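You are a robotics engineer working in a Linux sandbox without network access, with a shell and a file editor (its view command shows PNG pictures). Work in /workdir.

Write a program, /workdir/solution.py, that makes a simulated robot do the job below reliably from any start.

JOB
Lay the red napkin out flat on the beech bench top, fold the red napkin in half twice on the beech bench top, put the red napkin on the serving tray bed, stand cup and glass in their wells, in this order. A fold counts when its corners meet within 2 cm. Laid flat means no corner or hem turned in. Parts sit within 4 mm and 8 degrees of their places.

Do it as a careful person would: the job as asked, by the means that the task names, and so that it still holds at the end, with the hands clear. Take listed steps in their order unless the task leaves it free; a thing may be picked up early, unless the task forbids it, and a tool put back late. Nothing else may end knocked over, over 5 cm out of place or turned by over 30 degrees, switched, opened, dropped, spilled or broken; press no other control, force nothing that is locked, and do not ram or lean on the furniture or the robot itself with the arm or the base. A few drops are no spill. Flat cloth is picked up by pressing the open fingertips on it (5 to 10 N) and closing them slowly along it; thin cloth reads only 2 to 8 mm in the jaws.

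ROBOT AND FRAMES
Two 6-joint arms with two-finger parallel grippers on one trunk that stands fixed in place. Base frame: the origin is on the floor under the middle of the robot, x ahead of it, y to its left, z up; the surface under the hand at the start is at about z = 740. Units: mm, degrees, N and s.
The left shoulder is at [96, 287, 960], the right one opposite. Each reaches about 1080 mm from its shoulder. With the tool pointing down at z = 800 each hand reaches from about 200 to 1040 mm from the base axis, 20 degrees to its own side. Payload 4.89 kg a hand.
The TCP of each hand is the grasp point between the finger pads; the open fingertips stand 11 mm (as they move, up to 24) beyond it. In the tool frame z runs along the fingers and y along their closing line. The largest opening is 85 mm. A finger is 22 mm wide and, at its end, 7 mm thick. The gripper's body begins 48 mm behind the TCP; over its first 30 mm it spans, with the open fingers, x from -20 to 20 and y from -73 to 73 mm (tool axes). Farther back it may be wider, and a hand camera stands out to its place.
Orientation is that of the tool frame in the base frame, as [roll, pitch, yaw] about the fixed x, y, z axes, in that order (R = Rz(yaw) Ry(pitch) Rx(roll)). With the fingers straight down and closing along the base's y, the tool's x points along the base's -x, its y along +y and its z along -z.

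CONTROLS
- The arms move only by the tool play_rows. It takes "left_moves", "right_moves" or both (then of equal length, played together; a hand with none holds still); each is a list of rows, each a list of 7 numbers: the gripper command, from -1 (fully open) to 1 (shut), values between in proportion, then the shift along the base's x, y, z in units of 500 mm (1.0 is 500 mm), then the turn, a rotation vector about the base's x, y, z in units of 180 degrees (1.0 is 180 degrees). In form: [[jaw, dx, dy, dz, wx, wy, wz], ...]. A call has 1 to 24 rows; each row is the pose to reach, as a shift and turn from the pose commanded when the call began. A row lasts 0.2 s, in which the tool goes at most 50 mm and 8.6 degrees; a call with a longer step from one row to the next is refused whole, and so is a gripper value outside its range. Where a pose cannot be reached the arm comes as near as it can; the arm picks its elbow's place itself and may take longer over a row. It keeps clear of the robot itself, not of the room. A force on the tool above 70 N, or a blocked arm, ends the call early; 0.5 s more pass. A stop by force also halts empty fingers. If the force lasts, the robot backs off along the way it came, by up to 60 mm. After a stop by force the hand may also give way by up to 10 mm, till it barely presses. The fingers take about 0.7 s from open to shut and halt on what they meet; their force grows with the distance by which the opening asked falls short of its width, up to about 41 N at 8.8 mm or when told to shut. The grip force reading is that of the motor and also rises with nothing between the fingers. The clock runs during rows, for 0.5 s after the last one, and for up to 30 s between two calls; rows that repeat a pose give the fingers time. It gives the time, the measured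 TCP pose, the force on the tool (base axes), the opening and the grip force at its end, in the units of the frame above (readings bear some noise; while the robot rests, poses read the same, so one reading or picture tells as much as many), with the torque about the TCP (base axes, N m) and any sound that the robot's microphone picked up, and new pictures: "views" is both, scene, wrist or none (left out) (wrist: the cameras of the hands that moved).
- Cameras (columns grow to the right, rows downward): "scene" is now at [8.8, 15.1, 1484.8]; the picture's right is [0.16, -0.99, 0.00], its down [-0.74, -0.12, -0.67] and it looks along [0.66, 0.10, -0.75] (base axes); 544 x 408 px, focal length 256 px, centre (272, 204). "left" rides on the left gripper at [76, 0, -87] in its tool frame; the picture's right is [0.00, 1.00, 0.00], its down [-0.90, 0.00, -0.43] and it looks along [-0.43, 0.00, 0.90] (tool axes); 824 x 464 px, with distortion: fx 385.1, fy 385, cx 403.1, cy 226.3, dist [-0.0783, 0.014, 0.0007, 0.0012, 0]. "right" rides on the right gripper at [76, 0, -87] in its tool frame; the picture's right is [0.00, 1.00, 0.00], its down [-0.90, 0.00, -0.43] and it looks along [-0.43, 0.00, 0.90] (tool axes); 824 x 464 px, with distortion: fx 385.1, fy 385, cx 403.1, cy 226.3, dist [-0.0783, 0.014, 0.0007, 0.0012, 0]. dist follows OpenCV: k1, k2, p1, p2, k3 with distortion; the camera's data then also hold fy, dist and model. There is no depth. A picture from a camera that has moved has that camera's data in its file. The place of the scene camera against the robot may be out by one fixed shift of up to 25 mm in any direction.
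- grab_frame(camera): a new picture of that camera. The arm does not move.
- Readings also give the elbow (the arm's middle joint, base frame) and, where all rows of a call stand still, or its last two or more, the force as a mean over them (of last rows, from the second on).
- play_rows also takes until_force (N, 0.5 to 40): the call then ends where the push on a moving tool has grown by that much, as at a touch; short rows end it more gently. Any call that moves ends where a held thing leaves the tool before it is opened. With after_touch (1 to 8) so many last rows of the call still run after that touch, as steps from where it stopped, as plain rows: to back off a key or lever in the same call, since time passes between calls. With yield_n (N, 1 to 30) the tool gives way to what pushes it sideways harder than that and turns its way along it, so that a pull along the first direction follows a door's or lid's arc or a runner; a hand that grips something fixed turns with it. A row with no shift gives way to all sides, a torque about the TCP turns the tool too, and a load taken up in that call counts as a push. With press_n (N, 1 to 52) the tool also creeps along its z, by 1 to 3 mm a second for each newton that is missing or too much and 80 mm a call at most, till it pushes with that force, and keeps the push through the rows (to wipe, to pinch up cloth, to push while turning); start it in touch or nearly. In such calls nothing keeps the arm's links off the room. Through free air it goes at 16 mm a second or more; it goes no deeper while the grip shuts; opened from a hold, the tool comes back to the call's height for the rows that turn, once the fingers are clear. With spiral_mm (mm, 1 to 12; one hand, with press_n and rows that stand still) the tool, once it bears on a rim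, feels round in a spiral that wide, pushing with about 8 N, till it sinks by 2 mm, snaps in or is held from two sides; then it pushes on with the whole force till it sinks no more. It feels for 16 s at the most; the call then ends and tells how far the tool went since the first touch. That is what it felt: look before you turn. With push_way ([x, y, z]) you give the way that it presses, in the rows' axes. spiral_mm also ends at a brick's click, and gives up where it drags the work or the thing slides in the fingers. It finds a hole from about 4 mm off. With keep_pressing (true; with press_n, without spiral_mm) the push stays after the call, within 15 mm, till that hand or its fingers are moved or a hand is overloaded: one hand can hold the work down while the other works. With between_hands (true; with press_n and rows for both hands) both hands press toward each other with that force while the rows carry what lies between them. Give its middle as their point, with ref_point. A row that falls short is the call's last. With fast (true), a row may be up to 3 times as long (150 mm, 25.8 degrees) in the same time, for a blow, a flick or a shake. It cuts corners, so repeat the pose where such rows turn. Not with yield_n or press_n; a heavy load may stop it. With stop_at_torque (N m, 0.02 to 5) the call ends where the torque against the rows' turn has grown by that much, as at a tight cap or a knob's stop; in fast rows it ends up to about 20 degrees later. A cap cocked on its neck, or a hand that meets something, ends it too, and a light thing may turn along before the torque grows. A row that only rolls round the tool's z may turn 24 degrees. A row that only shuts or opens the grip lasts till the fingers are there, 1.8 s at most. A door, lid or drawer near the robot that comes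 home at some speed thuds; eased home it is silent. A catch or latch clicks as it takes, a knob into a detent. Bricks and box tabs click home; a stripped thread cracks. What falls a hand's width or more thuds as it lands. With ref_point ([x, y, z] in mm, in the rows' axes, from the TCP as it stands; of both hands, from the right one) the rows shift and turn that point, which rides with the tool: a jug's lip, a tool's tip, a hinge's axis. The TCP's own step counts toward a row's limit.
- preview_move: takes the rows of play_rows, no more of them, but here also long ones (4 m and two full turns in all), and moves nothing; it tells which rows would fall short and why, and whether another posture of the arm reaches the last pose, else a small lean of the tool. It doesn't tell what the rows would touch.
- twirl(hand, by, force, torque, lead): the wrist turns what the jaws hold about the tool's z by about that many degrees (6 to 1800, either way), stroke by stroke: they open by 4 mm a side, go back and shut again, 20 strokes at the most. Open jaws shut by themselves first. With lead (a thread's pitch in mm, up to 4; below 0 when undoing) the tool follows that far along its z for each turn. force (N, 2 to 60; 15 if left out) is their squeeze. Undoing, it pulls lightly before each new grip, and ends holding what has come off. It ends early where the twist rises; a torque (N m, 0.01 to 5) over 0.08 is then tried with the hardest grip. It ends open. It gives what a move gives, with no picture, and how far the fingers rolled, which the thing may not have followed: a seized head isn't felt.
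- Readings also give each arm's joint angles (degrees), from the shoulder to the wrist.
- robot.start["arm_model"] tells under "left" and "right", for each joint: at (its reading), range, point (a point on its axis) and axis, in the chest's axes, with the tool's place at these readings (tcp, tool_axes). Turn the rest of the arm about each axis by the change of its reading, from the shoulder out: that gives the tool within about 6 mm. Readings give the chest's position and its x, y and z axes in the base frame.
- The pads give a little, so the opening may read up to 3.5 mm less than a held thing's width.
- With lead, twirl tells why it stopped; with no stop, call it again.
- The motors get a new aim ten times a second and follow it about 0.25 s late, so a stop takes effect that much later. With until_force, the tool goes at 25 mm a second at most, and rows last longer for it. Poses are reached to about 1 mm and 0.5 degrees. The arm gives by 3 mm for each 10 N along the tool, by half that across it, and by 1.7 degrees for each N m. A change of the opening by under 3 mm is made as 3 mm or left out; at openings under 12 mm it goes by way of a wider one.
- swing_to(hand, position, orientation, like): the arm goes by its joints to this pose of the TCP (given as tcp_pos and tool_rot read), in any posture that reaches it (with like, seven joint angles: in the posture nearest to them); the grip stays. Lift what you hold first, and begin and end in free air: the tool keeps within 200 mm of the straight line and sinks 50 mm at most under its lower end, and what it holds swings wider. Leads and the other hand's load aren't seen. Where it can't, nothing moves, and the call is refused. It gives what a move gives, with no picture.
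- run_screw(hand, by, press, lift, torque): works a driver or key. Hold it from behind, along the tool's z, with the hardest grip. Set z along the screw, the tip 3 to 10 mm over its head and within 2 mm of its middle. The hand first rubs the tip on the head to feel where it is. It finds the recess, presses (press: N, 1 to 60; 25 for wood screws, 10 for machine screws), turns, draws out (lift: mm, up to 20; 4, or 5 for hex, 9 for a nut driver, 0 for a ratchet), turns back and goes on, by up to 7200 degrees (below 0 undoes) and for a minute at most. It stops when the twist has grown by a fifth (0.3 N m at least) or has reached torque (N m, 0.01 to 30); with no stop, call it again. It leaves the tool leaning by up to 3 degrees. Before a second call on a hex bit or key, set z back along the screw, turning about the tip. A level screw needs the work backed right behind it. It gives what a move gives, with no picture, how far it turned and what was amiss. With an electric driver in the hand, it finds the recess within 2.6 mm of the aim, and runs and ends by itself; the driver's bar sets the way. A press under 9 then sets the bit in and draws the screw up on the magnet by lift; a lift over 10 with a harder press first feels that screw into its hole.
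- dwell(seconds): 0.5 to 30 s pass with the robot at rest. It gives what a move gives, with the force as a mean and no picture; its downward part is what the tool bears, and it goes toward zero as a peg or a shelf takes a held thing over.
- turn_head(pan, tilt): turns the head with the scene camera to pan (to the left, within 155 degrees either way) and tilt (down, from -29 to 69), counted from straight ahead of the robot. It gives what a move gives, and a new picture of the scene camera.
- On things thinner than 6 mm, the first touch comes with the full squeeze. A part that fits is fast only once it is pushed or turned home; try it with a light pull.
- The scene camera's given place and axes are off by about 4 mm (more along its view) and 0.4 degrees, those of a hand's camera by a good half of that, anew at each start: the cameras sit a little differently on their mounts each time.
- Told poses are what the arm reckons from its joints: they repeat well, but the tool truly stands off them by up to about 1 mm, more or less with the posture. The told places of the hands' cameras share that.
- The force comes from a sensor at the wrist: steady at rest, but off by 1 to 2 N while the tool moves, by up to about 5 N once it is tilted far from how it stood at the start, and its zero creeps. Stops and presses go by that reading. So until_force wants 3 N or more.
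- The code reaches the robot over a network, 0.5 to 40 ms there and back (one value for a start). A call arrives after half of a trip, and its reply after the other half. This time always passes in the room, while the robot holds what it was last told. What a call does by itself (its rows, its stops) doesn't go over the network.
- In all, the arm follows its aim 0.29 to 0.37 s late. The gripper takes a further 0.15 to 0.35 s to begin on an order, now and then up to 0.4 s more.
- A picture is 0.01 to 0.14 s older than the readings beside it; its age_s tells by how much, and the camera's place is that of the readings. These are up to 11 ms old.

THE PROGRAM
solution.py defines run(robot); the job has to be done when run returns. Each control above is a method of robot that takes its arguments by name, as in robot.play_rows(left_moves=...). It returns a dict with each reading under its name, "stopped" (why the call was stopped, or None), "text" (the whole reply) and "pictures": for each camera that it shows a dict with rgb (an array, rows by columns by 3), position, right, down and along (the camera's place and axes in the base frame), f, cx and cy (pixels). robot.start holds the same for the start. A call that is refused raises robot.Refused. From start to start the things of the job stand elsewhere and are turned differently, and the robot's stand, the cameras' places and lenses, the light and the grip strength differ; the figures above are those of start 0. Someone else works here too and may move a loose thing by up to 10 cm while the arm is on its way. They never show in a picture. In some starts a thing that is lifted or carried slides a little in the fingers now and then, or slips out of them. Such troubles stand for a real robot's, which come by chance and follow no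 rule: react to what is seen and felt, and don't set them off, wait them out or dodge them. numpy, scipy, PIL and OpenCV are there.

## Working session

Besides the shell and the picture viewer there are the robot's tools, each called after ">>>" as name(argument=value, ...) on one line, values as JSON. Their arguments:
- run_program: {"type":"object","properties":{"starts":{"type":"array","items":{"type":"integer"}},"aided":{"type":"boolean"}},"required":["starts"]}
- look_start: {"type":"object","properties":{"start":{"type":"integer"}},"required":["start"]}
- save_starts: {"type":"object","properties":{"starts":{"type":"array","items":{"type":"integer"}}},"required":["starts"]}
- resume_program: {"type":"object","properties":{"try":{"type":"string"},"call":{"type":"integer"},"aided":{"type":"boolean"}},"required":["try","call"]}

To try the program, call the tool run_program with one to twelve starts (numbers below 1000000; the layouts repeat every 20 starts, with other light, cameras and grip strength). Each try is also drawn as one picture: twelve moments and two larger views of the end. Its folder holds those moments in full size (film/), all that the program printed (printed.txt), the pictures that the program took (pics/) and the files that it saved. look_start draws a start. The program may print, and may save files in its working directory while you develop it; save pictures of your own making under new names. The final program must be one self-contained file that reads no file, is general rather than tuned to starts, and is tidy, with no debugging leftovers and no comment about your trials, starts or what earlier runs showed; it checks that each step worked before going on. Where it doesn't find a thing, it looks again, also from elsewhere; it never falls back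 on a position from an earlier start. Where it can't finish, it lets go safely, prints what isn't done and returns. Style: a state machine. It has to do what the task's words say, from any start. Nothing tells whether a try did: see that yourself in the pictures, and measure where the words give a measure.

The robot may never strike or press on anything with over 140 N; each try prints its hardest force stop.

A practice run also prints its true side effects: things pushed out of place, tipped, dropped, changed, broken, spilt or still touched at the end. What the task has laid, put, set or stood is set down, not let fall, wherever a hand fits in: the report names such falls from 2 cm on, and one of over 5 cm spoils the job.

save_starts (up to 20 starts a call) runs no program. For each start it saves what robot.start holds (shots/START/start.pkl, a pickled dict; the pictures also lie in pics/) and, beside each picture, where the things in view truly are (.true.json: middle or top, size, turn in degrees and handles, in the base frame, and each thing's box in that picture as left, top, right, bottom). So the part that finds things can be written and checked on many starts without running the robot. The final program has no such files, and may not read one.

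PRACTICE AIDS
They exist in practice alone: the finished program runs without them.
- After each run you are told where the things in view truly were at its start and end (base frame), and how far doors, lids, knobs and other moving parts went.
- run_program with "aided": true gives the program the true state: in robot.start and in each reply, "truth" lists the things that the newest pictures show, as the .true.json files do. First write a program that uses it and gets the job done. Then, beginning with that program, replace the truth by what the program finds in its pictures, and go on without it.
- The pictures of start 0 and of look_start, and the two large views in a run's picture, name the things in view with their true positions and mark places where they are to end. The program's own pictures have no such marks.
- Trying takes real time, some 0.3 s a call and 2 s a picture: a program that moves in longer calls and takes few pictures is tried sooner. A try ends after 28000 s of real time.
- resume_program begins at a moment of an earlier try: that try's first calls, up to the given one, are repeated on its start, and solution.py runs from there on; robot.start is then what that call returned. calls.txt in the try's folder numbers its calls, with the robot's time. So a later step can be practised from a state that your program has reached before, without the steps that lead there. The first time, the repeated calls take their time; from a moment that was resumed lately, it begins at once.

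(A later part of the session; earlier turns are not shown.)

```bash
cd /workdir; cat src/d_skills.py; cat src/dev.py
```

```text
# ------------------------------------------------------------------ skills

class Worker:
    """What the robot can do with its eyes and hands; each skill checks its result or raises a Setback."""

    def __init__(self, robot):
        self.hands = Hands(robot)
        self.cup, self.glass = Cup(), Glass()
        self.layout = self.napkin_xy = self.page = None
        self.laid_toward, self.doubted, self.misses = np.zeros(2), False, 0

    # --- looking

    def view(self, xy, height, hands=HANDS[::-1]):
        """A picture of xy from this height, taken by the free hand that gets most easily straight over it."""
        poses, options = self.hands.poses(), []
        stances = [(0, 0, 12), (0, 0, 0), (0, 0, 24), (12, 0, 0), (24, 0, -12), (36, 0, -24),
                   (0, 20, 12), (0, -20, 12), (12, 30, 0), (12, -30, 0)]
        for h in (h for h in hands if not self.hands.holding[h]):
            for yaw, (ahead, aside, back) in itertools.product(np.arange(-180, 180, 30), stances):
                over = xy - height * turned(np.tan(np.radians([ahead, aside])), yaw)
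                p = nearest_yaw(h, looking_down(over, height, yaw, back), prefer=poses[h][3])
                if Arm(h, p).is_possible() and (not self.hands.holding[other(h)] or room_beside(h, p, poses) > 25):
                    cost = (norm(p[:3] - poses[h][:3]) + 5 * abs(p[3] - poses[h][3]) + 400 * hands.index(h)
                            + 20 * abs(back + ahead - 12) + 50 * np.hypot(ahead, aside))
                    options.append((cost, h, p))
        for _, h, p in sorted(options, key=lambda option: option[0])[:40]:
            goals = {h: p}
            if not self.hands.holding[other(h)] and norm(poses[other(h)][:2] - xy) < 0.8 * height:
                goals[other(h)] = Hands.REST[other(h)]
            for goals in (goals, {h: p}):
                if self.hands.route(goals) is not None:
                    self.hands.travel(goals)
                    return self.hands.picture(h)
        raise Setback("no place to look from")

    def see_napkin(self, height=430.0, cell=1.5, level=2.0):
        """The napkin's whole outline, from as many pictures as that takes."""
        aim = centre = self.napkin_xy
        pictures = []
        for _ in range(5):
            pictures.append(self.view(aim, height))
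            cloth = Cloth(pictures, self.layout.bench, Grid.around(centre, 380, 3.0))
            centre, unseen = cloth.centre, cloth.unseen_edge()
            if len(unseen) < 3:
                self.napkin_xy = centre
                low, high = cloth.outline.min(0) - 60, cloth.outline.max(0) + 60
                return Cloth(pictures, self.layout.bench, Grid(low, high, cell), level)
            aim = unseen[np.argmin(cdist(unseen, unseen).sum(1))]
            aim = aim + 40 * unit(aim - centre)
        raise Setback("the napkin's outline was not seen all round")

    def see_corner(self, hand, near, first, second):
        """The corner that should lie near this point, in a picture from where the hand stands."""
        cloth = Cloth([self.hands.picture(hand)], self.layout.bench, Grid.around(near, 90, 1.0), 1.0)
        corner = cloth.corner(near, np.asarray(first), np.asarray(second))
        log('  corner', hand, corner, corner - near)  #dev
        if norm(corner - near) > 55:
            raise Setback("a corner of the napkin is not where it should be")
        return corner

    def locate(self, vessel, hands=HANDS[::-1]):
        xy = vessel.trace(self.view(vessel.xy, vessel.floor + vessel.height + 200, hands), vessel.xy)
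        if xy is None:
            vessel.xy = None
            raise Setback(f"the {vessel.name} is not where it was")
        vessel.xy = xy

    def locate_tray(self):
        """Looks down into the empty wells and brings the tray's place up to date."""
        tray, vessels = self.layout.tray, [v for v in self.layout.vessels if v.floor == 0]
        local = np.array([v.well for v in vessels])
        picture = self.view(tray.at(local.mean(0)), 250.0, ["left"])
        found = [v.trace_well(picture, tray.at(v.well)) for v in vessels]
        if any(xy is None for xy in found) or abs(norm(found[0] - found[-1]) - norm(local[0] - local[-1])) > 4:
            raise Setback("the tray is not where it was")
        yaw = bearing(found[0] - found[1]) - bearing(local[0] - local[1]) if len(found) > 1 else tray.yaw
        self.layout.tray = Tray(np.mean(found, axis=0) - turned(local.mean(0), yaw), yaw)
        log('tray', self.layout.tray.centre, round(yaw, 1), found)  #dev

    def calibrate(self, hand, xy, level, trace):
        """Finds how the camera sits on its mount, from a circle seen from opposite sides at two heights."""
        heights = (level + 190, level + 340)
        for yaw in Arm(hand, pose(xy, 0, 0)).azimuth + np.array([-90, -70, -110, -50, -130]):
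            poses = [looking_down(xy, z, yaw + turn) for z, turn in zip(heights + heights[::-1], (0, 0, 180, 180))]
            if all(Arm(hand, p).is_possible() for p in poses):
                break
        terms, found = [], []
        for p in poses:
            self.hands.travel({hand: p})
            self.hands.call("dwell", seconds=0.5)
            picture = self.hands.picture(hand)
            centre = trace(picture, xy)
            if centre is None:
                raise Setback("a round mark was lost from view")
            across, distance = picture.axes[:2, :2].T, picture.origin[2] - BENCH_Z - level
            terms.append(np.c_[np.eye(2), -across, -across * distance])
            found.append(centre)
        solution, *_ = np.linalg.lstsq(np.vstack(terms), np.hstack(found), rcond=None)
        misfit = np.abs(np.vstack(terms) @ solution - np.hstack(found)).max()
        log('calibrated', hand, solution[:4], solution[4:] * 57.3, 'misfit', round(misfit, 2))  #dev
        if misfit > 1.5:
            raise Setback("a round mark moved while it was measured")
        self.hands.mounting[hand] = self.hands.mounting[hand] + solution[2:]
        return solution[:2]

    # --- cup and glass

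    def vessel_grips(self, hand, vessel):
        """Upright grips round the rim, clear of the handle and of the other vessel, best first."""
        neighbour = self.cup if vessel is self.glass else self.glass
        apart, options = neighbour.xy - vessel.xy, []
        for yaw in np.arange(-180, 180, 15.0):
            p = nearest_yaw(hand, pose(vessel.xy, vessel.floor + vessel.height - 28, yaw))
            off_handle = 0 if vessel.handle is None else abs(wrap(yaw - vessel.handle, 180))
            fingers = np.outer([-60, 60], heading(yaw + 90))
            room = np.linalg.norm(fingers - apart, axis=1).min()
            arms = [Arm(hand, at_height(p, z)) for z in (height_of(p), Hands.TRAVEL_HEIGHT)]
            if off_handle < 45 and room > 55 and arms[1].spare_reach() > 4 and all(a.is_possible() for a in arms):
                cost = off_handle / 30 + max(110 - room, 0) / 20 + abs(p[3] - Arm(hand, p).azimuth) / 90
                options.append((cost, p))
        return [p for _, p in sorted(options, key=lambda option: option[0])]

    def carry_way(self, hand, vessel, goal, napkin):
        """Points from the vessel to the goal that keep on the bench, clear of the other vessel and,
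        unless it lies on the tray and there is no way round, of the napkin."""
        neighbour = self.cup if vessel is self.glass else self.glass
        off_cloth = napkin.grid.depth(~napkin.mask, border=False)

        def rooms(xy):
            reach = np.linalg.norm(xy - Arm.base_of(hand)[:2], axis=-1)
            return np.array([np.minimum(self.layout.bench.depth(xy) - 45, Arm.walls[1] - 195 - xy[..., 1]),
                             reach - 300, 880 - reach,
                             np.linalg.norm(xy - neighbour.xy, axis=-1) - 115,
                             napkin.grid.sample(off_cloth, xy, outside=999) - 65])

        least = np.minimum(rooms(np.array([vessel.xy, goal])).min(1) - 3, 0)
        for count in (5, 4)[:1 + int(self.layout.tray.distance(napkin.centre) < 0)]:
            way = way_between(vessel.xy, goal, lambda xy: (rooms(xy) >= least[:, None, None])[:count].all(0))
            if way is not None and np.linalg.norm(np.diff(way, axis=0), axis=1).sum() < norm(goal - vessel.xy) + 300:
                return way
        return None

    def parking_way(self, hand, vessel, napkin):
        """A way for the left hand to a free spot off the workplace, or for the right hand to hand it over."""
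        layout, workplace = self.layout, self.layout.workplace()
        neighbour = self.cup if vessel is self.glass else self.glass
        spots = layout.bench.grid(30.0).points().reshape(-1, 2)
        free = ((layout.bench.depth(spots) > 50) & (spots[:, 1] < Arm.walls[1] - 195) & (layout.tray.distance(spots) > 70)
                & (np.linalg.norm(spots - neighbour.xy, axis=1) > 135) & (cdist(spots, napkin.outline).min(1) > 90))
        free &= self.page.room(spots, vessel.height) > 62
        for h in {hand, "left"}:
            free &= np.abs(np.linalg.norm(spots - Arm.base_of(h)[:2], axis=1) - 575) < 225
        cost = np.linalg.norm(spots - vessel.xy, axis=1)
        if hand == "left":
            bed, well = layout.tray.at(Tray.BED), layout.tray.at(vessel.well)
            to_well = np.linspace(spots, well, 12)
            cost = (np.linalg.norm(spots - well, axis=1)
                    + 2 * np.maximum(190 - np.linalg.norm(to_well - bed, axis=-1), 0).max(0)
                    + 3 * np.maximum(300 - cdist(spots, np.linspace(workplace, bed, 12)).min(1), 0)
                    + 4 * np.maximum(500 - np.linalg.norm(spots - workplace, axis=1), 0)
                    + 4 * np.maximum(workplace[1] + 380 - spots[:, 1], 0))
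        if norm(vessel.xy - Arm.base_of(hand)[:2]) > 850 or not self.vessel_grips(hand, vessel):
            return None
        spots = (spot for spot in spots[free][np.argsort(cost[free])] if all(
            Arm(h, pose(spot + (0, 15), z, 0)).is_possible() for h in {hand, "left"} for z in (15, 70, 130)))
        ways = (self.carry_way(hand, vessel, spot, napkin) for spot in itertools.islice(spots, 12))
        return next((way for way in ways if way is not None), None)

    def move_vessel(self, hand, vessel, way, floor):
        """Carries the vessel, just clear of what is under it, and sets it down on the floor at the way's end."""
        hands, goal = self.hands, way[-1]
        grip = next((p for p in self.vessel_grips(hand, vessel)
                     if hands.route({hand: shifted(p, up=55)}) is not None), None)
        if grip is None:
            raise Setback(f"no grip on the {vessel.name}")
        hands.travel({hand: shifted(grip, up=55)})
        seen = vessel.trace(hands.picture(hand), vessel.xy, strict=False)
        if seen is None or norm(seen - vessel.xy) > 8:
            raise Setback(f"the {vessel.name} has moved")
        if hands.move({hand: [grip]}, step=5.0, until_force=8):
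            raise Setback(f"the fingers met the {vessel.name} too early")
        hands.grip([hand], [2 * vessel.radius + 10] * 2 + [2 * vessel.radius - 7] * 4)
        show(hands, 'gripped ' + vessel.name)  #dev
        if abs(hands.gap(hand) - 2 * vessel.radius) > 5.5:
            raise Setback(f"the {vessel.name} was not gripped")
        hands.holding[hand] = vessel
        standing = height_of(grip) - vessel.floor
        tray = self.layout.tray
        ground = (Tray.HEIGHT + 12) * (tray.distance(way) < 160)
        heights = standing + 10 + ndimage.maximum_filter1d(ground, 3)
        swing = Arm(hand, pose(goal, 0, 0)).azimuth - Arm(hand, grip).azimuth
        swing = np.clip(grip[3], *grip[3] + swing + np.array([-25, 25])) - grip[3]
        poses = [pose(xy, z, grip[3] + swing * t) for xy, z, t in zip(way, heights, np.linspace(0, 1, len(way)))]
        stride = max(1, int(24 / np.linalg.norm(np.diff(way, axis=0), axis=1).max()))
        hands.move({hand: poses[:-1:stride] + poses[-1:]}, step=25.0)
        vessel.xy = goal
        self.set_down(hand, at_height(poses[-1], standing + floor), feel=floor > 0)
        vessel.floor = floor

    def set_down(self, hand, goal, feel=False):
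        """Lowers a held vessel until it bears; if that is too early, it feels for the well."""
        hands, vessel = self.hands, self.hands.holding[hand]
        carrying = hands.force(hand)[2]
        for _ in range(4):
            touched = hands.move({hand: [shifted(goal, up=-4)]}, step=2.5, short=True, until_force=4)
            show(hands, f'touched {touched} {hands.pose(hand)[2] - goal[2]:.1f} carrying {carrying}')  #dev
            if not touched or hands.pose(hand)[2] < goal[2] + 1 or hands.force(hand)[2] > carrying + 2.5:
                break
        if feel and hands.pose(hand)[2] > goal[2] + 3:
            hands.grip([hand], [hands.jaw[hand]] * 3, press_n=6, spiral_mm=4)
            show(hands, f'spiralled {hands.pose(hand)[2] - goal[2]:.1f}')  #dev
        hands.holding[hand] = None
        hands.grip([hand], [2 * vessel.radius + 8] * 2 + [OPEN - 5] * 2)
        hands.move({hand: [shifted(hands.pose(hand), up=55)]}, step=20.0, short=True)

    # --- cloth

    def pinch(self, grips, opening, force=7.0, expected=None):
        """Presses the open fingertips on the cloth and closes them slowly along it."""
        hands, names = self.hands, list(grips)
        hands.travel({h: at_height(p, HOVER) for h, p in grips.items()}, gap=opening)
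        self.confirm(names[-1], expected)
        hands.move({h: [at_height(p, 5 + 0.15 * norm(p[4:]) + self.layout.level(p))] for h, p in grips.items()},
                   step=25.0)
        closing = [*np.arange(opening - 5, 44, -5), *np.arange(min(opening - 8, 42), 11, -9)]
        hands.grip(names, [opening] * 5 + closing + [0] * 6, press_n=force)
        show(hands, 'pinched')  #dev
        hands.holding.update({h: "napkin" for h in names})
        if min(map(hands.gap, names)) < 1.0:
            self.release(names, opening)
            self.misses += 1
            raise Missed("the fingers closed on nothing")
        self.misses = 0

    def confirm(self, hand, expected):
        """Makes sure, just before touching it, that the napkin still lies as it was seen."""
        self.doubted = expected is not None and not self.doubted and expected.has_moved_in(self.hands.picture(hand))
        if self.doubted:
            raise Setback("the napkin has moved")

    def check_cloth_held(self):
        for h in HANDS:
            if self.hands.holding[h] == "napkin" and self.hands.gap(h) < 0.7:
                self.hands.holding[h] = None
                raise Setback(f"the {h} hand has no cloth")

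    @staticmethod
    def single_grips(xy, closing):
        """Hands, with their grips, whose jaws close along this direction at xy; the easiest first."""
        grips = [(h, grip_at(h, xy, bearing(closing) + turn)) for h in HANDS for turn in (90, -90)]
        return sorted(((h, p) for h, p in grips if p is not None), key=lambda grip: (
            abs(Arm(*grip).roll) + 5 * norm(grip[1][4:]) + norm(xy - Arm.base_of(grip[0])[:2])))

    def press(self, grips, opening, level=0.0, expected=None, force=4.0):
        """Sets the fingertips on the cloth and tells at what height they bear on it."""
        hands = self.hands
        hands.travel({**Hands.REST, **{h: at_height(p, HOVER) for h, p in grips.items()}}, gap=opening)
        self.confirm(list(grips)[-1], expected)
        hands.move({h: [at_height(p, level + 4 - 8 * (opening / OPEN) ** 2)] for h, p in grips.items()},
                   step=25.0, short=True)
        hands.grip(grips, [opening] * 7, press_n=force)
        return np.mean([height_of(hands.pose(h)) for h in grips])

    def push(self, stances, opening, step, level=0.0, expected=None):
        """Presses the open fingertips lightly on the cloth and takes it along through the stances."""
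        hands = self.hands
        height = self.press(stances[0], opening, level, expected)
        ways = {h: [at_height(p, height) for p in way] for h, way in ways_through(stances[1:]).items()}
        hands.move(ways, step=step, short=True, press_n=4)
        hands.move({h: [at_height(hands.pose(h), HOVER)] for h in ways}, short=True)

    def slide(self, spot, shift, turn, level=0.0, expected=None):
        """Shifts and turns the cloth with one hand that presses on this spot."""
        hands, options = self.hands, []
        for h, yaw in itertools.product(HANDS, np.arange(-180, 180, 15)):
            grip = grip_at(h, spot, yaw)
            if grip is not None:
                way = [grip] + [within_reach(h, pose(spot + share * shift, 0, grip[3] + part * turn))
                                for share, part in ((0.5, 0.0), (1.0, 1.0))]
                if all(Arm(h, p).is_possible() for p in way):
                    cost = 20 * sum(norm(p[4:]) for p in way) + abs(grip[3] + turn / 2 - Arm(h, grip).azimuth)
                    options.append((cost + norm(spot - Arm.base_of(h)[:2]) / 5, h, way))
        for _, h, way in sorted(options, key=lambda option: option[0]):
            goals = {**Hands.REST, h: at_height(way[0], HOVER)}
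            if hands.route(goals) is not None and hands.is_free(goals, {h: way}):
                self.push([{h: p} for p in way], 64.0, np.clip(norm(shift) / 4, 4, 20), level, expected)
                self.napkin_xy = spot + shift + turned(self.napkin_xy - spot, turn)
                return
        raise Setback("the napkin is out of reach")

    def sweep(self, corner, outward):
        """Brushes outward over a corner, just clear of flat cloth, so that what stands up is laid down."""
        for h, grip in self.single_grips(corner + 12 * outward, outward):
            last = at_height(grip, 4 + 0.2 * norm(grip[4:]))
            first = shifted(last, -62 * outward)
            if self.hands.route({h: at_height(first, HOVER)}) is not None:
                self.hands.travel({h: at_height(first, HOVER)}, gap=0.0)
                self.hands.move({h: [first]}, step=25.0)
                self.hands.move({h: [last, at_height(last, 30)]}, step=10.0)
                return

    def stretch(self, width):
        """Draws the hands apart to this distance, or until the cloth between them is taut."""
        hands, poses = self.hands, self.hands.poses()
        apart = poses["left"][:2] - poses["right"][:2]
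        spread = unit(apart) * np.clip(width - norm(apart), 0, 130) / 2
        if norm(spread) > 1:
            hands.move({h: [within_reach(h, shifted(poses[h], SIDE[h] * spread))] for h in HANDS},
                       step=3.0, until_force=3.5)
            show(hands, f'stretched from {norm(apart):.0f} to {norm(hands.pose("left")[:2] - hands.pose("right")[:2]):.0f}')  #dev

    def lay(self, plan, taut=None):
        """Lifts the held cloth till it hangs, draws it out to the width taut and lays it down."""
        hands, laying = self.hands, plan.laying
        hands.move(plan.lifting, step=35.0)
        hands.call("dwell", seconds=1.0)
        self.check_cloth_held()
        if taut:
            before = hands.poses()
            self.stretch(taut)
            laying = {h: [within_reach(h, shifted(p, hands.pose(h)[:2] - before[h][:2])) for p in way]
                      for h, way in laying.items()}
        hands.move({h: [at_height(p, height_of(p) + self.layout.level(p) * (height_of(p) < 20)) for p in way[1:]]
                    for h, way in laying.items()}, step=25.0)
        self.check_cloth_held()
        self.napkin_xy, self.laid_toward = plan.centre, plan.forward

    def release(self, names, opening=34.0):
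        """Opens the fingers and draws them back along themselves."""
        hands = self.hands
        for h in names:
            hands.holding[h] = None
        poses = {h: hands.pose(h) for h in names}
        hands.move({h: [shifted(p, up=6)] * 3 for h, p in poses.items()}, gap=opening, short=True)
        hands.move({h: [within_reach(h, p - np.r_[90 * tool_axes(p)[:, 2], 0, 0, 0])] for h, p in poses.items()},
                   short=True)

    def plan_pair(self, options, plan_lay):
        """The first of these pairs of grips that the hands get to and from which a lay can follow, with that lay."""
        for grips in options:
            if self.hands.route({h: at_height(p, HOVER) for h, p in grips.items()}) is not None:
                plan = plan_lay(grips)
                if plan:
                    return grips, plan
        return None, None

    def let_go(self):
        """Sets down whatever is held and lifts the open hands clear."""
        hands = self.hands
        for step in [self.put_vessel_down, self.put_cloth_down] * 3:
            with contextlib.suppress(Setback):
                step()
        hands.holding = {h: None for h in HANDS}
        poses = hands.poses()
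        hands.play({h: [p] * 3 for h, p in poses.items()},
                   {h: [max(hands.jaw[h], 16.0 if norm(p[4:]) > 30 else 60.0)] * 3 for h, p in poses.items()})
        low = {h: p for h, p in poses.items() if height_of(p) < Hands.TRAVEL_HEIGHT - 10}
        if low:
            hands.move({h: [within_reach(h, at_height(p, Hands.TRAVEL_HEIGHT))] for h, p in low.items()},
                       step=30.0, short=True)

    def put_vessel_down(self):
        for h, held in self.hands.holding.items():
            if isinstance(held, Vessel):
                held.xy = None
                self.set_down(h, at_height(self.hands.pose(h), held.height - 28))

    def put_cloth_down(self):
        hands = self.hands
        poses = {h: p for h, p in hands.poses().items() if hands.holding[h] == "napkin" and height_of(p) > 45}
        for share in (1.0, 0.5, 0.0)[:3 * bool(poses)]:
            inward = share * (self.layout.workplace() - middle_of(poses))
            ways = {h: [within_reach(h, at_height(shifted(p, inward), 25))] for h, p in poses.items()}
            if hands.is_free(hands.poses(), ways):
                return hands.move(ways, step=30.0)
import os, json, time
V={}
def log(*a):
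    with open('log.txt','a') as f, np.printoptions(precision=1,suppress=True,linewidth=200): print(*a,file=f)
def variant():
    d='/workdir/dev/q'
    for f in sorted(os.listdir(d)):
        if f.endswith('.todo'):
            try: os.rename(f'{d}/{f}',f'{d}/{f}.done')
            except OSError: continue
            v=json.load(open(f'{d}/{f}.done')); log('variant',v); return v
    return {}
def thing(H,name='red napkin'):
    tr=H.reading.get('truth')
    if tr is None: return None
    if isinstance(tr,dict): tr=tr['things']
    for t in tr:
        if t['name']==name: return t
def show(H,tag):
    L=H.reading
    log(tag,'t',L['time_s'],*[f"| {h[0]} {H.pose(h).round(1).tolist()} F{L[h+'_force']} gap {L[h+'_finger_gap']} ff {L[h+'_finger_force']}" for h in HANDS])
def truth(H,tag,fresh=True):
    if 'truth' not in H.reading: return
    if fresh: H.call('grab_frame',camera='scene')
    n=thing(H)
    if not n: log('T',tag,None); return
    oc=np.array(n['own_corners']); D=cdist(oc,oc)
    log('T',tag,'t',H.reading['time_s'],oc.astype(int).tolist(),'open',n['lies_open'],'top',n['top_z'],'pairs',np.sort(D[np.triu_indices(4,1)])[[0,1,5]].round(1))
    return oc
def _key(J): return '/workdir/dev/mounts/'+'_'.join(str(round(float(x),2)) for x in list(J.hands.robot.start['left_tcp_pos'])+list(J.hands.robot.start['pictures']['left']['position'])+[J.hands.robot.start['pictures']['left']['f']])+'.json'
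def remember(J): json.dump({h:m.tolist() for h,m in J.hands.mounting.items()},open(_key(J),'w'))
def recall(J):
    if V.get('recall') and not J.calibrated and os.path.exists(_key(J)):
        J.hands.mounting={h:np.array(m) for h,m in json.load(open(_key(J))).items()}; J.calibrated=set(HANDS); log('recalled')
```

```bash
cd /workdir; cat src/c_plan.py
```

```text
# ------------------------------------------------------------------ planning

class Layout:
    """What stands where on the bench."""

    def __init__(self, bench, tray, vessels):
        self.bench, self.tray, self.vessels = bench, tray, vessels

    def room(self, xy, bare=True):
        """How far the points keep from the bench's edges, the vessels and, if bare, the tray."""
        rooms = [self.bench.depth(xy)]
        rooms += [np.linalg.norm(xy - v.xy, axis=-1) - 110 for v in self.vessels]
        return np.min(rooms + [self.tray.distance(xy)] * bare, axis=0)

    def level(self, xy):
        return Tray.HEIGHT if self.tray.distance(np.asarray(xy[:2])) < 25 else 0.0

    def workplace(self):
        """The middle of the free square, big enough for the open napkin, that suits both hands best."""
        centres = self.bench.grid(10.0).points()
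        square = Grid.around((0, 0), 210, 35).points().reshape(-1, 2) + 17.5
        cover = centres[:, :, None] + square * (NAPKIN / 385)
        room = np.minimum(self.bench.depth(cover), self.tray.distance(cover) - 20).min(-1)
        cost = np.linalg.norm(centres - (600, 0), axis=-1) + 20 * np.maximum(25 - room, 0)
        return centres[np.unravel_index(np.argmin(cost), cost.shape)]


class Lay:
    """A way to lay hanging cloth down: the hands sink while they draw it forward.

    path holds (distance forward, height), from the hanging pose on;
    the trailing edge comes to lie at the distance tail. A neat lay needs bare bench throughout
    and keeps the grips as they are; a rough one needs it only under the trailing edge."""

    def __init__(self, path, tail, width, neat):
        self.path, self.tail, self.width, self.neat = path, tail, width, neat
        self.half = (path[-1][0] - tail) / 2

    def room(self, layout, centre, forward, span):
        lengthwise, crosswise = np.mgrid[-1:1:9j, -1:1:9j].reshape(2, -1, 1)
        half_width = np.where(lengthwise > 0.5, max(self.width, span), self.width) / 2
        points = centre + lengthwise * (self.half + 12) * forward + crosswise * half_width * left_of(forward)
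        bare = points if self.neat else points[lengthwise[:, 0] < -0.4]
        return min(layout.room(points, bare=False).min(), layout.room(bare).min())

    def laying(self, grips, centre, forward, turn):
        """For each hand the poses from the hanging one to the last."""
        ways = {}
        for h, p in grips.items():
            origin = centre - (self.half + self.tail) * forward + turned(p[:2] - middle_of(grips), turn)
            ways[h] = [within_reach(h, pose(origin + s * forward, z, p[3] + turn)) for s, z in self.path]
            if not self.neat:
                for q in ways[h]:
                    q[3] = np.clip(q[3], *Arm(h, q).azimuth + np.array([-150, 150]))
        return ways

    @staticmethod
    def lifting(grips, hanging, turn):
        """The poses that raise the cloth and carry it, with the hands' distance kept, to where it hangs."""
        count = 1 + int(abs(turn) / 15) * (len(grips) - 1)
        ways = {}
        for h, p in grips.items():
            ways[h] = [within_reach(h, at_height(p, 100))]
            first, last = ways[h][-1], hanging[h]
            arm_first, arm_last = p[:2] - middle_of(grips), last[:2] - middle_of(hanging)
            for t in np.arange(1, count + 1) / count:
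                bow = turned((1 - t) * arm_first + t * turned(arm_last, -turn), t * turn)
                bow -= (1 - t) * arm_first + t * arm_last
                ways[h].append(within_reach(h, shifted(first + t * (last - first), bow)))
        return ways

    def plan(self, layout, grips, start, forwards, preferred, check=None):
        """The best free place and direction, or None. forwards are the directions in which the cloth
        may be laid as it is held now, and preferred those that are liked for it in the end."""
        options, workplace = [], layout.workplace()
        span = np.ptp([p[:2] for p in grips.values()], axis=0)
        for angle in np.arange(-180, 180, 15.0):
            forward = heading(angle)
            turn = min((wrap(angle - now) for now in forwards), key=abs) if forwards else 0.0
            for offset in Grid.around((15, 15), 135, 30).points().reshape(-1, 2):
                room = self.room(layout, workplace + offset, forward, norm(span))
                if room > 5:
                    cost = (min(abs(wrap(angle - liked)) for liked in preferred) / 30 + norm(offset) / 100
                            + abs(turn) / 120 + max(25 - room, 0) / 25)
                    options.append([cost, workplace + offset, forward, turn])
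        options = sorted(options, key=lambda option: option[0])[:250]
        for option in options:
            option.append(self.laying(grips, *option[1:]))
            option[0] += max(norm(p[4:]) for way in option[4].values() for p in way) / (8 if self.neat else 20)
        for _, centre, forward, turn, laying in sorted(options, key=lambda option: option[0]):
            if not all(Arm(h, way[k]).is_possible() for h, way in laying.items() for k in (0, -1)):
                continue
            if check and not check(centre, forward):
                continue
            lifting = self.lifting(grips, {h: way[0] for h, way in laying.items()}, turn)
            if Hands.is_free(start, {h: lifting[h] + laying[h] for h in grips}, step=70.0):
                return LayPlan(lifting, laying, centre, forward)
        return None


LayPlan = collections.namedtuple("LayPlan", "lifting laying centre forward")

FROM_A_TIP = Lay(((0, 510), (30, 460), (430, 30), (480, 10)), tail=45, width=220, neat=False)
FROM_A_HEAP = Lay(((0, 400), (30, 345), (350, 30), (400, 10)), tail=45, width=330, neat=False)
FROM_A_HEM = Lay(((0, 365), (25, 328), (333, 30), (368, 6)), tail=35, width=355, neat=True)


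def stance(grips, middle, height, turn, lean=(0.0, 0.0)):
    """The grips, turned together and as upright as the reach allows, at another place."""
    return {h: within_reach(h, pose(middle + turned(p[:2] - middle_of(grips), turn), height, p[3] + turn, lean))
            for h, p in grips.items()}


class Doubling:
    """The first fold. The napkin hangs double from the middles of two sides, before the bench's edge,
    and is drawn in over that edge, so that nothing tucks under."""
    MARGIN = 70.0

    def __init__(self, edge, y):
        self.edge, self.hem = edge, np.array([edge + self.MARGIN, y])
        self.corners = {h: self.hem + (0, SIDE[h] * NAPKIN / 2) for h in HANDS}

    def ground(self):
        return Grid((self.edge + 20, self.hem[1] - 180), self.hem + (200, 190), 20).points()

    def lifting(self, grips):
        turn = wrap(90 - bearing(grips["left"][:2] - grips["right"][:2]))
        return [stance(grips, middle_of(grips), 100, 0), stance(grips, middle_of(grips), 215, 0),
                stance(grips, (self.edge - 30, self.hem[1]), 215, turn)]

    def drawing(self, hanging):
        return [stance(hanging, (self.edge + x, self.hem[1]), z, 0, (-lean, 0)) for x, z, lean in (
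            (-30, 55, 0), (60, 40, 15), (self.MARGIN + 140, 25, 15), (self.MARGIN + 162, 9, 15))]

    def is_feasible(self, grips):
        lifting = self.lifting(grips)
        return Hands.is_free(grips, ways_through(lifting + self.drawing(lifting[-1])), step=70.0)


class Strip:
    """The doubled napkin, as the hand that is to take its near open corner has it:
    along runs from the near end to the far one, and across from the hems to the fold."""

    def __init__(self, hand, corners):
        self.hand, self.corners = hand, np.array(corners)
        self.near_open, self.near_fold, self.far_open, self.far_fold = self.corners
        self.along = unit(self.far_fold - self.near_fold + self.far_open - self.near_open)
        self.across, self.centre = -SIDE[hand] * left_of(self.along), self.corners.mean(0)
        self.lengths = (self.corners[2:] - self.corners[:2]) @ self.along
        self.widths = (self.corners[1::2] - self.corners[::2]) @ self.across

    @classmethod
    def planned(cls, hand, corner, direction):
        along = heading(direction) * (NAPKIN + 4)
        across = -SIDE[hand] * left_of(along) / 2
        return cls(hand, [corner, corner + across, corner + along, corner + along + across])

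    @classmethod
    def seen(cls, hand, quad, edge, before):
        """The hems face the robot. A corner that hangs over the edge follows from the shape seen before."""
        first = int(np.argmax(quad.sides[:2] + quad.sides[2:]))
        across = max((-left_of(quad.along(k)) for k in (first, first + 2)), key=lambda outward: outward[0])
        along = SIDE[hand] * left_of(across)
        corners = [quad.corners[np.argmax(quad.corners @ (a * along + b * across))] for a in (-1, 1) for b in (-1, 1)]
        if corners[0][0] < edge + 15:
            turn = bearing(corners[1] - corners[3]) - bearing(before.near_fold - before.far_fold)
            corners[0] = np.mean(corners[1:], axis=0) + turned(before.near_open - before.corners[1:].mean(0), turn)
        return cls(hand, corners)

    def sliding(self, goal):
        """The stances in which both hands press on the strip and take it to the goal, and the ground that it sweeps."""
        turn, stances, ground = wrap(bearing(goal.along) - bearing(self.along)), [], []
        border = np.linspace(self.corners, self.corners[[1, 3, 0, 2]], 12).reshape(-1, 2) - self.centre
        shift = goal.near_open + turned(self.centre - self.near_open, turn) - self.centre
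        for share in np.linspace(0, 1, 9):
            centre = self.centre + share * shift
            leftward = turned(SIDE[self.hand] * self.along, share * turn)
            yaw = SIDE[self.hand] * wrap(SIDE[self.hand] * bearing(self.along) - 90) + share * turn
            stances.append({h: within_reach(h, pose(centre + SIDE[h] * 102 * leftward, 0, yaw - SIDE[h] * 90))
                            for h in HANDS})
            ground += [centre + turned(point, share * turn) for point in border]
        return stances, np.array(ground)


class PageTurn:
    """The second fold. One hand takes both layers of the corner that hangs over the bench's edge between its
    jaws, the other pinches the fold at the same end, and they turn that half over like the page of a book."""
    OVERHANG, SLANT, BITE, GAP = 51.0, 28.0, 24.0, 66.0
    CLOSING = ((-27, 62, 6), (-17, 58, 4), (-6, 46, 1), (0, 30), (3, 14), *[(5, 0)] * 4)    # height, opening, inward
    OPENING = ((12, 1, 0, 0), (22, 6, 0, 0), (30, 11, 0, 0), (30, 13, 0, 0), (30, 13, 0, 0), (30, 13, 0, 0),
               (30, 13, 38, 6), (30, 13, 63, 35), (30, 13, 68, 70))     # opening, aside, back, up
    ARC = ((0.08, 35, 0.03), (0.25, 90, 0.25), (0.48, 150, 0.5), (0.7, 105, 0.75), (0.9, 42, 0.97), (1, 0, 1))

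    def __init__(self, strip, edge):
        self.strip, self.hand, self.helper = strip, strip.hand, other(strip.hand)
        self.side, self.overhang = SIDE[strip.hand], edge - strip.near_open[0]
        self.pointing, self.lean = heading(-81 * self.side), np.interp(edge, (290, 330), (38, 45))
        self.reach = (self.overhang - 24 - self.BITE * strip.across[0]) / max(strip.along[0], 0.5)
        self.bite = strip.near_open + self.reach * strip.along + self.BITE * strip.across
        self.pinch = nearest_yaw(self.helper, pose(
            strip.near_fold + 18 * strip.along - 12 * strip.across, 0, bearing(strip.along)))
        self.pinch = within_reach(self.helper, self.pinch)

    def jaws(self, short, height, gap=GAP, inward=0.0):
        """The leaning hand's pose, with its lower fingertip at this height and this far short of the bite."""
        (c, s), shortening = heading(self.lean), 13 * (gap / OPEN) ** 2.4
        return pose(self.bite + (inward, 0) + (gap / 2 * c + shortening * s - short) * self.pointing,
                    height + gap / 2 * s - shortening * c,
                    bearing(self.pointing) - 90 * self.side, self.lean * self.pointing)

    def approach(self):
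        return [self.jaws(*place, self.GAP, 6) for place in ((55, 90), (55, 20), (45, -38), (0, -38))]

    def held(self):
        """Both hands with the cloth in their jaws, and some slack between them."""
        return {self.hand: shifted(self.jaws(0, 15, 0), 14 * self.strip.across), self.helper: self.pinch}

    def turning(self, first):
        strip, stances = self.strip, []
        pointing = bearing(strip.across) + 15 * self.side
        corner = strip.far_open + (self.BITE + V.get('lv', 14)) * strip.across - (self.reach + V.get('lu', -5)) * strip.along
        fold = strip.far_fold - V.get('hu', 16) * strip.along - V.get('hv', 12) * strip.across
        last = {self.hand: pose(corner, 14, pointing + 90 * self.side, V.get('ll', 42) * heading(pointing)),
                self.helper: within_reach(self.helper, pose(
                    fold, 14, first[self.helper][3] - 175 * self.side, -V.get('hl', 30) * strip.across))}
        for h, p in last.items():
            p[3] += np.clip(Arm(h, p).roll, -164, 164) - Arm(h, p).roll
        for share, height, turn in self.ARC:
            stances.append({h: first[h] + np.repeat([share, turn], 3) * (last[h] - first[h]) for h in HANDS})
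            for p in stances[-1].values():
                p[2] = max(p[2], BENCH_Z + height)
            stances[-1][self.helper][:2] -= 15 * min(1, 8 * turn * (1 - turn)) * strip.across
        return stances

    @classmethod
    def leaving(cls, p):
        """The poses in which a leaning hand opens, its lower finger keeping its place, and then draws back."""
        pointing, (c, s) = unit(p[4:]), heading(norm(p[4:]))
        return [shifted(p, (aside * c - back) * pointing, aside * s + up) for _, aside, back, up in cls.OPENING]

    def pin(self, last):
        """Where the helper holds the layers down, beside the other hand's jaws."""
        inward = unit(self.strip.across - 0.45 * self.strip.along)
        return within_reach(self.helper, pose(last[self.hand][:2] + V.get('pin', 38) * inward, 0,
                                              self.pinch[3] - 140 * self.side, -26 * self.strip.across))

    def room(self, xy, height):
        """How far these points keep from where the leaning arm comes down to this height."""
        last = self.turning(self.held())[-1][self.hand]
        balls = np.vstack([np.c_[Arm(self.hand, p).spheres()] for p in self.leaving(last)])
        balls = balls[balls[:, 2] - balls[:, 3] < BENCH_Z + height + 12]
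        return (cdist(np.reshape(xy, (-1, 2)), balls[:, :2]) - balls[:, 3]).min(1)

    def is_feasible(self):
        waiting = {self.hand: self.approach()[0], self.helper: at_height(self.pinch, 100)}
        stances = [{**waiting, self.hand: p} for p in self.approach()] + [self.held()] + self.turning(self.held())
        return (42 < self.overhang < 60 and abs(self.side * bearing(self.strip.along) - self.SLANT) < 11
                and all(Arm(h, p).is_possible() for h, p in waiting.items())
                and Hands.is_free(waiting, ways_through(stances), step=70.0, test=Arm.is_reachable))


def plan_folds(layout):
    """Where to make the first fold, and where to lay the strip for the second, with most room to spare."""
    edge, options = layout.bench.low[0], []

    def room(ground):
        ground = ground.reshape(-1, 2)
        return layout.room(np.c_[np.maximum(ground[:, 0], edge + 60), ground[:, 1]]).min()

    doublings = [(room(d.ground()), d) for d in (Doubling(edge, y) for y in np.arange(-300, 201, 20.0))]
    for hand, y in itertools.product(HANDS, np.arange(-200, 201, 20.0)):
        goal = Strip.planned(hand, np.array([edge - PageTurn.OVERHANG, y]), SIDE[hand] * PageTurn.SLANT)
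        for spare, doubling in doublings:
            if spare > 5 and abs(doubling.hem[1] - y) < 260:
                cost = (300 * (hand != V.get('face', 'right')) + abs(y + 60 * SIDE[hand]) + abs(doubling.hem[1] - y) / 4
                        + abs(doubling.hem[1]) / 4 + 4 * max(30 - spare, 0) + 4 * max(45 - room(goal.corners), 0))
                options.append((cost, doubling, goal))
    for _, doubling, goal in sorted(options, key=lambda option: option[0]):
        stances, ground = Strip.planned(goal.hand, doubling.corners[other(goal.hand)], 90 * SIDE[goal.hand]).sliding(goal)
        nearby = (Strip.planned(goal.hand, goal.near_open + (0, aside), bearing(goal.along) + turn)
                  for aside, turn in ((0, 0), (-18, 5), (18, -5)))
        if (room(ground) > 15 and all(PageTurn(strip, edge).is_feasible() for strip in nearby)
                and Hands.is_free(stances[0], ways_through(stances), step=70.0)):
            return doubling, goal
    raise Setback("no room for the folds")


def grip_at(hand, xy, yaw, lean=(0.0, 0.0)):
    """A pose with both fingertips on the bench, leaning along the jaws if the reach needs it; or None."""
    for swing in (0, 8, -8, 16, -16, 24, -24):
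        p = nearest_yaw(hand, pose(xy, 0, yaw, lean + swing * heading(yaw)))
        if all(Arm(hand, at_height(p, z)).is_possible() for z in (0, HOVER)) and Arm(hand, p).spare_reach() > 5:
            return p
    return None


def pairs_of_grips(a, b):
    """The ways in which the hands can stand at these two points, their jaws closing across the line between;
    where they stand close, they lean apart."""
    options = []
    for (left, right), turns in itertools.product(((a, b), (b, a)), itertools.product((0, 180), repeat=2)):
        inward = unit(right - left)
        for lean in (0, 6, 11, 16):
            grips = {"left": grip_at("left", left, bearing(inward) + turns[0], lean * inward),
                     "right": grip_at("right", right, bearing(-inward) + turns[1], -lean * inward)}
            room = clearance(*grips.values()) if all(p is not None for p in grips.values()) else 0
            if room > Hands.ROOM + 5:
                cost = (sum(norm(p[4:]) for p in grips.values()) / 8 + sum(turns) / 400
                        + (right[1] - left[1]) / 300 + max(60 - room, 0) / 60)
                options.append((cost, grips))
                break
    return [grips for _, grips in sorted(options, key=lambda option: option[0])]


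def hem_grips(quad, k, extra=(0.0, 0.0)):
    """Pairs of grips on side k of the napkin, a little way in from its corners."""
    shares = ((42 + extra[0]) / quad.sides[k], 1 - (42 + extra[1]) / quad.sides[k])
    return pairs_of_grips(*[quad.on_side(k, share) + V.get('inr', 12) * left_of(quad.along(k)) for share in shares])[:4]


def middle_grips(quad):
    """Pairs of grips at the middles of two opposite sides; first those that lie across before the robot."""
    return [grips for k in np.argsort([abs(quad.along(k)[1]) for k in (0, 1)]) for grips in pairs_of_grips(
        *[quad.on_side(side) + V.get('in1', 14) * left_of(quad.along(side)) for side in (k, k + 2)])[:4]]


def way_between(a, b, allowed):
    """The shortest way from a to b, straight or with one bend, all of whose points are allowed; or None."""
    bends = np.vstack([(a + b) / 2, Grid((280, -500), (1000, 900), 25).points().reshape(-1, 2)])
    shares = np.linspace(0, 1, 30)[:, None, None]
    legs = np.concatenate([a + shares * (bends - a), bends + shares * (b - bends)])
    lengths = np.linalg.norm(bends - a, axis=1) + np.linalg.norm(bends - b, axis=1)
    lengths[~allowed(legs).all(0)] = np.inf
    return legs[:, np.argmin(lengths)] if np.isfinite(lengths.min()) else None


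def tow_ways(layout, grip, centre):
    """Ways for the fingers that draw the folded napkin by one corner onto the tray's bed, best first.
    The napkin follows like a trailer, so each is a curve that ends along one of the bed's diagonals."""
    reach, facing = norm(grip - centre), unit(grip - centre)
    t = np.linspace(0, 1, 40)[:, None]
    weights = np.hstack([(1 - t) ** 3, 3 * t * (1 - t) ** 2, 3 * t * t * (1 - t), t ** 3])
    options, bed = [], layout.tray.at(Tray.BED)
    if norm(centre - bed) < 70:
        arriving = heading(bearing(facing) + wrap(layout.tray.yaw + 45 - bearing(facing), 90))
        return [(np.linspace(grip, bed + (reach + 5) * arriving, 6), np.zeros(6))]
    for angle, first, last in itertools.product((45, 135, 225, 315), (80, 160, 300), (150, 250, 400, 550)):
        arriving, behind = heading(layout.tray.yaw + angle), 0.45 * reach
        a, b = centre - behind * facing, bed - (behind + 46) * arriving
        track = np.vstack([weights @ [a, a + first * facing, b - last * arriving, b],
                           b + np.outer([20, 40], arriving)])
        steps = np.gradient(track, axis=0)
        lengths = np.linalg.norm(steps, axis=1)
        angles = np.unwrap(np.arctan2(steps[:, 1], steps[:, 0]))
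        angles[0] += np.radians(wrap(bearing(facing) - np.degrees(angles[0])))
        ahead = np.c_[np.cos(angles), np.sin(angles)]
        fingers = track + (behind + reach) * ahead
        sharpest = np.max(np.abs(np.gradient(angles)) / lengths)
        room = min(layout.room(track + behind * ahead, bare=False).min() - 70,
                   layout.room(fingers, bare=False).min())
        if room > 0 and sharpest < 1 / 25:
            options.append((lengths.sum() + 30000 * sharpest, fingers, np.degrees(angles - angles[0])))
    return [option[1:] for option in sorted(options, key=lambda option: option[0])]


def plan_tow(layout, spot, centre, most_turn):
    """The left hand's grip at this spot of the folded napkin and its way to the tray; twice None without one."""
    for (fingers, turns), side in itertools.product(tow_ways(layout, spot, centre), (0, 180)):
        grip = grip_at("left", spot, bearing(spot - centre) + side)
        if grip is not None and np.abs(np.diff(turns)).sum() < most_turn:
            way = [within_reach("left", pose(xy, 32, grip[3] + turn)) for xy, turn in zip(fingers, turns)]
            way = way[:-2] + [at_height(way[-2], 26), at_height(way[-1], 16)]
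            if Hands.is_free({**Hands.REST, "left": grip}, {"left": way}):
                return grip, way
    return None, None


def tow_start(layout, centre, direction):
    """A free place near the folded napkin, and a direction for its closed corner, from which a short tow is possible."""
    options = []
    for offset, turn in itertools.product(Grid.around((25, 25), 175, 50).points().reshape(-1, 2), (0, 30, -30)):
        place = centre + offset
        toward = bearing(layout.tray.at(Tray.BED) - place) + turn
        if layout.room(place) > 135:
            options.append((norm(offset) + abs(turn) + abs(wrap(toward - direction)) / 2, place, toward))
    for _, place, toward in sorted(options, key=lambda option: option[0])[:40]:
        if plan_tow(layout, place + 100 * heading(toward), place, 100)[0] is not None:
            return place, toward
    raise Setback("no way onto the tray")
```

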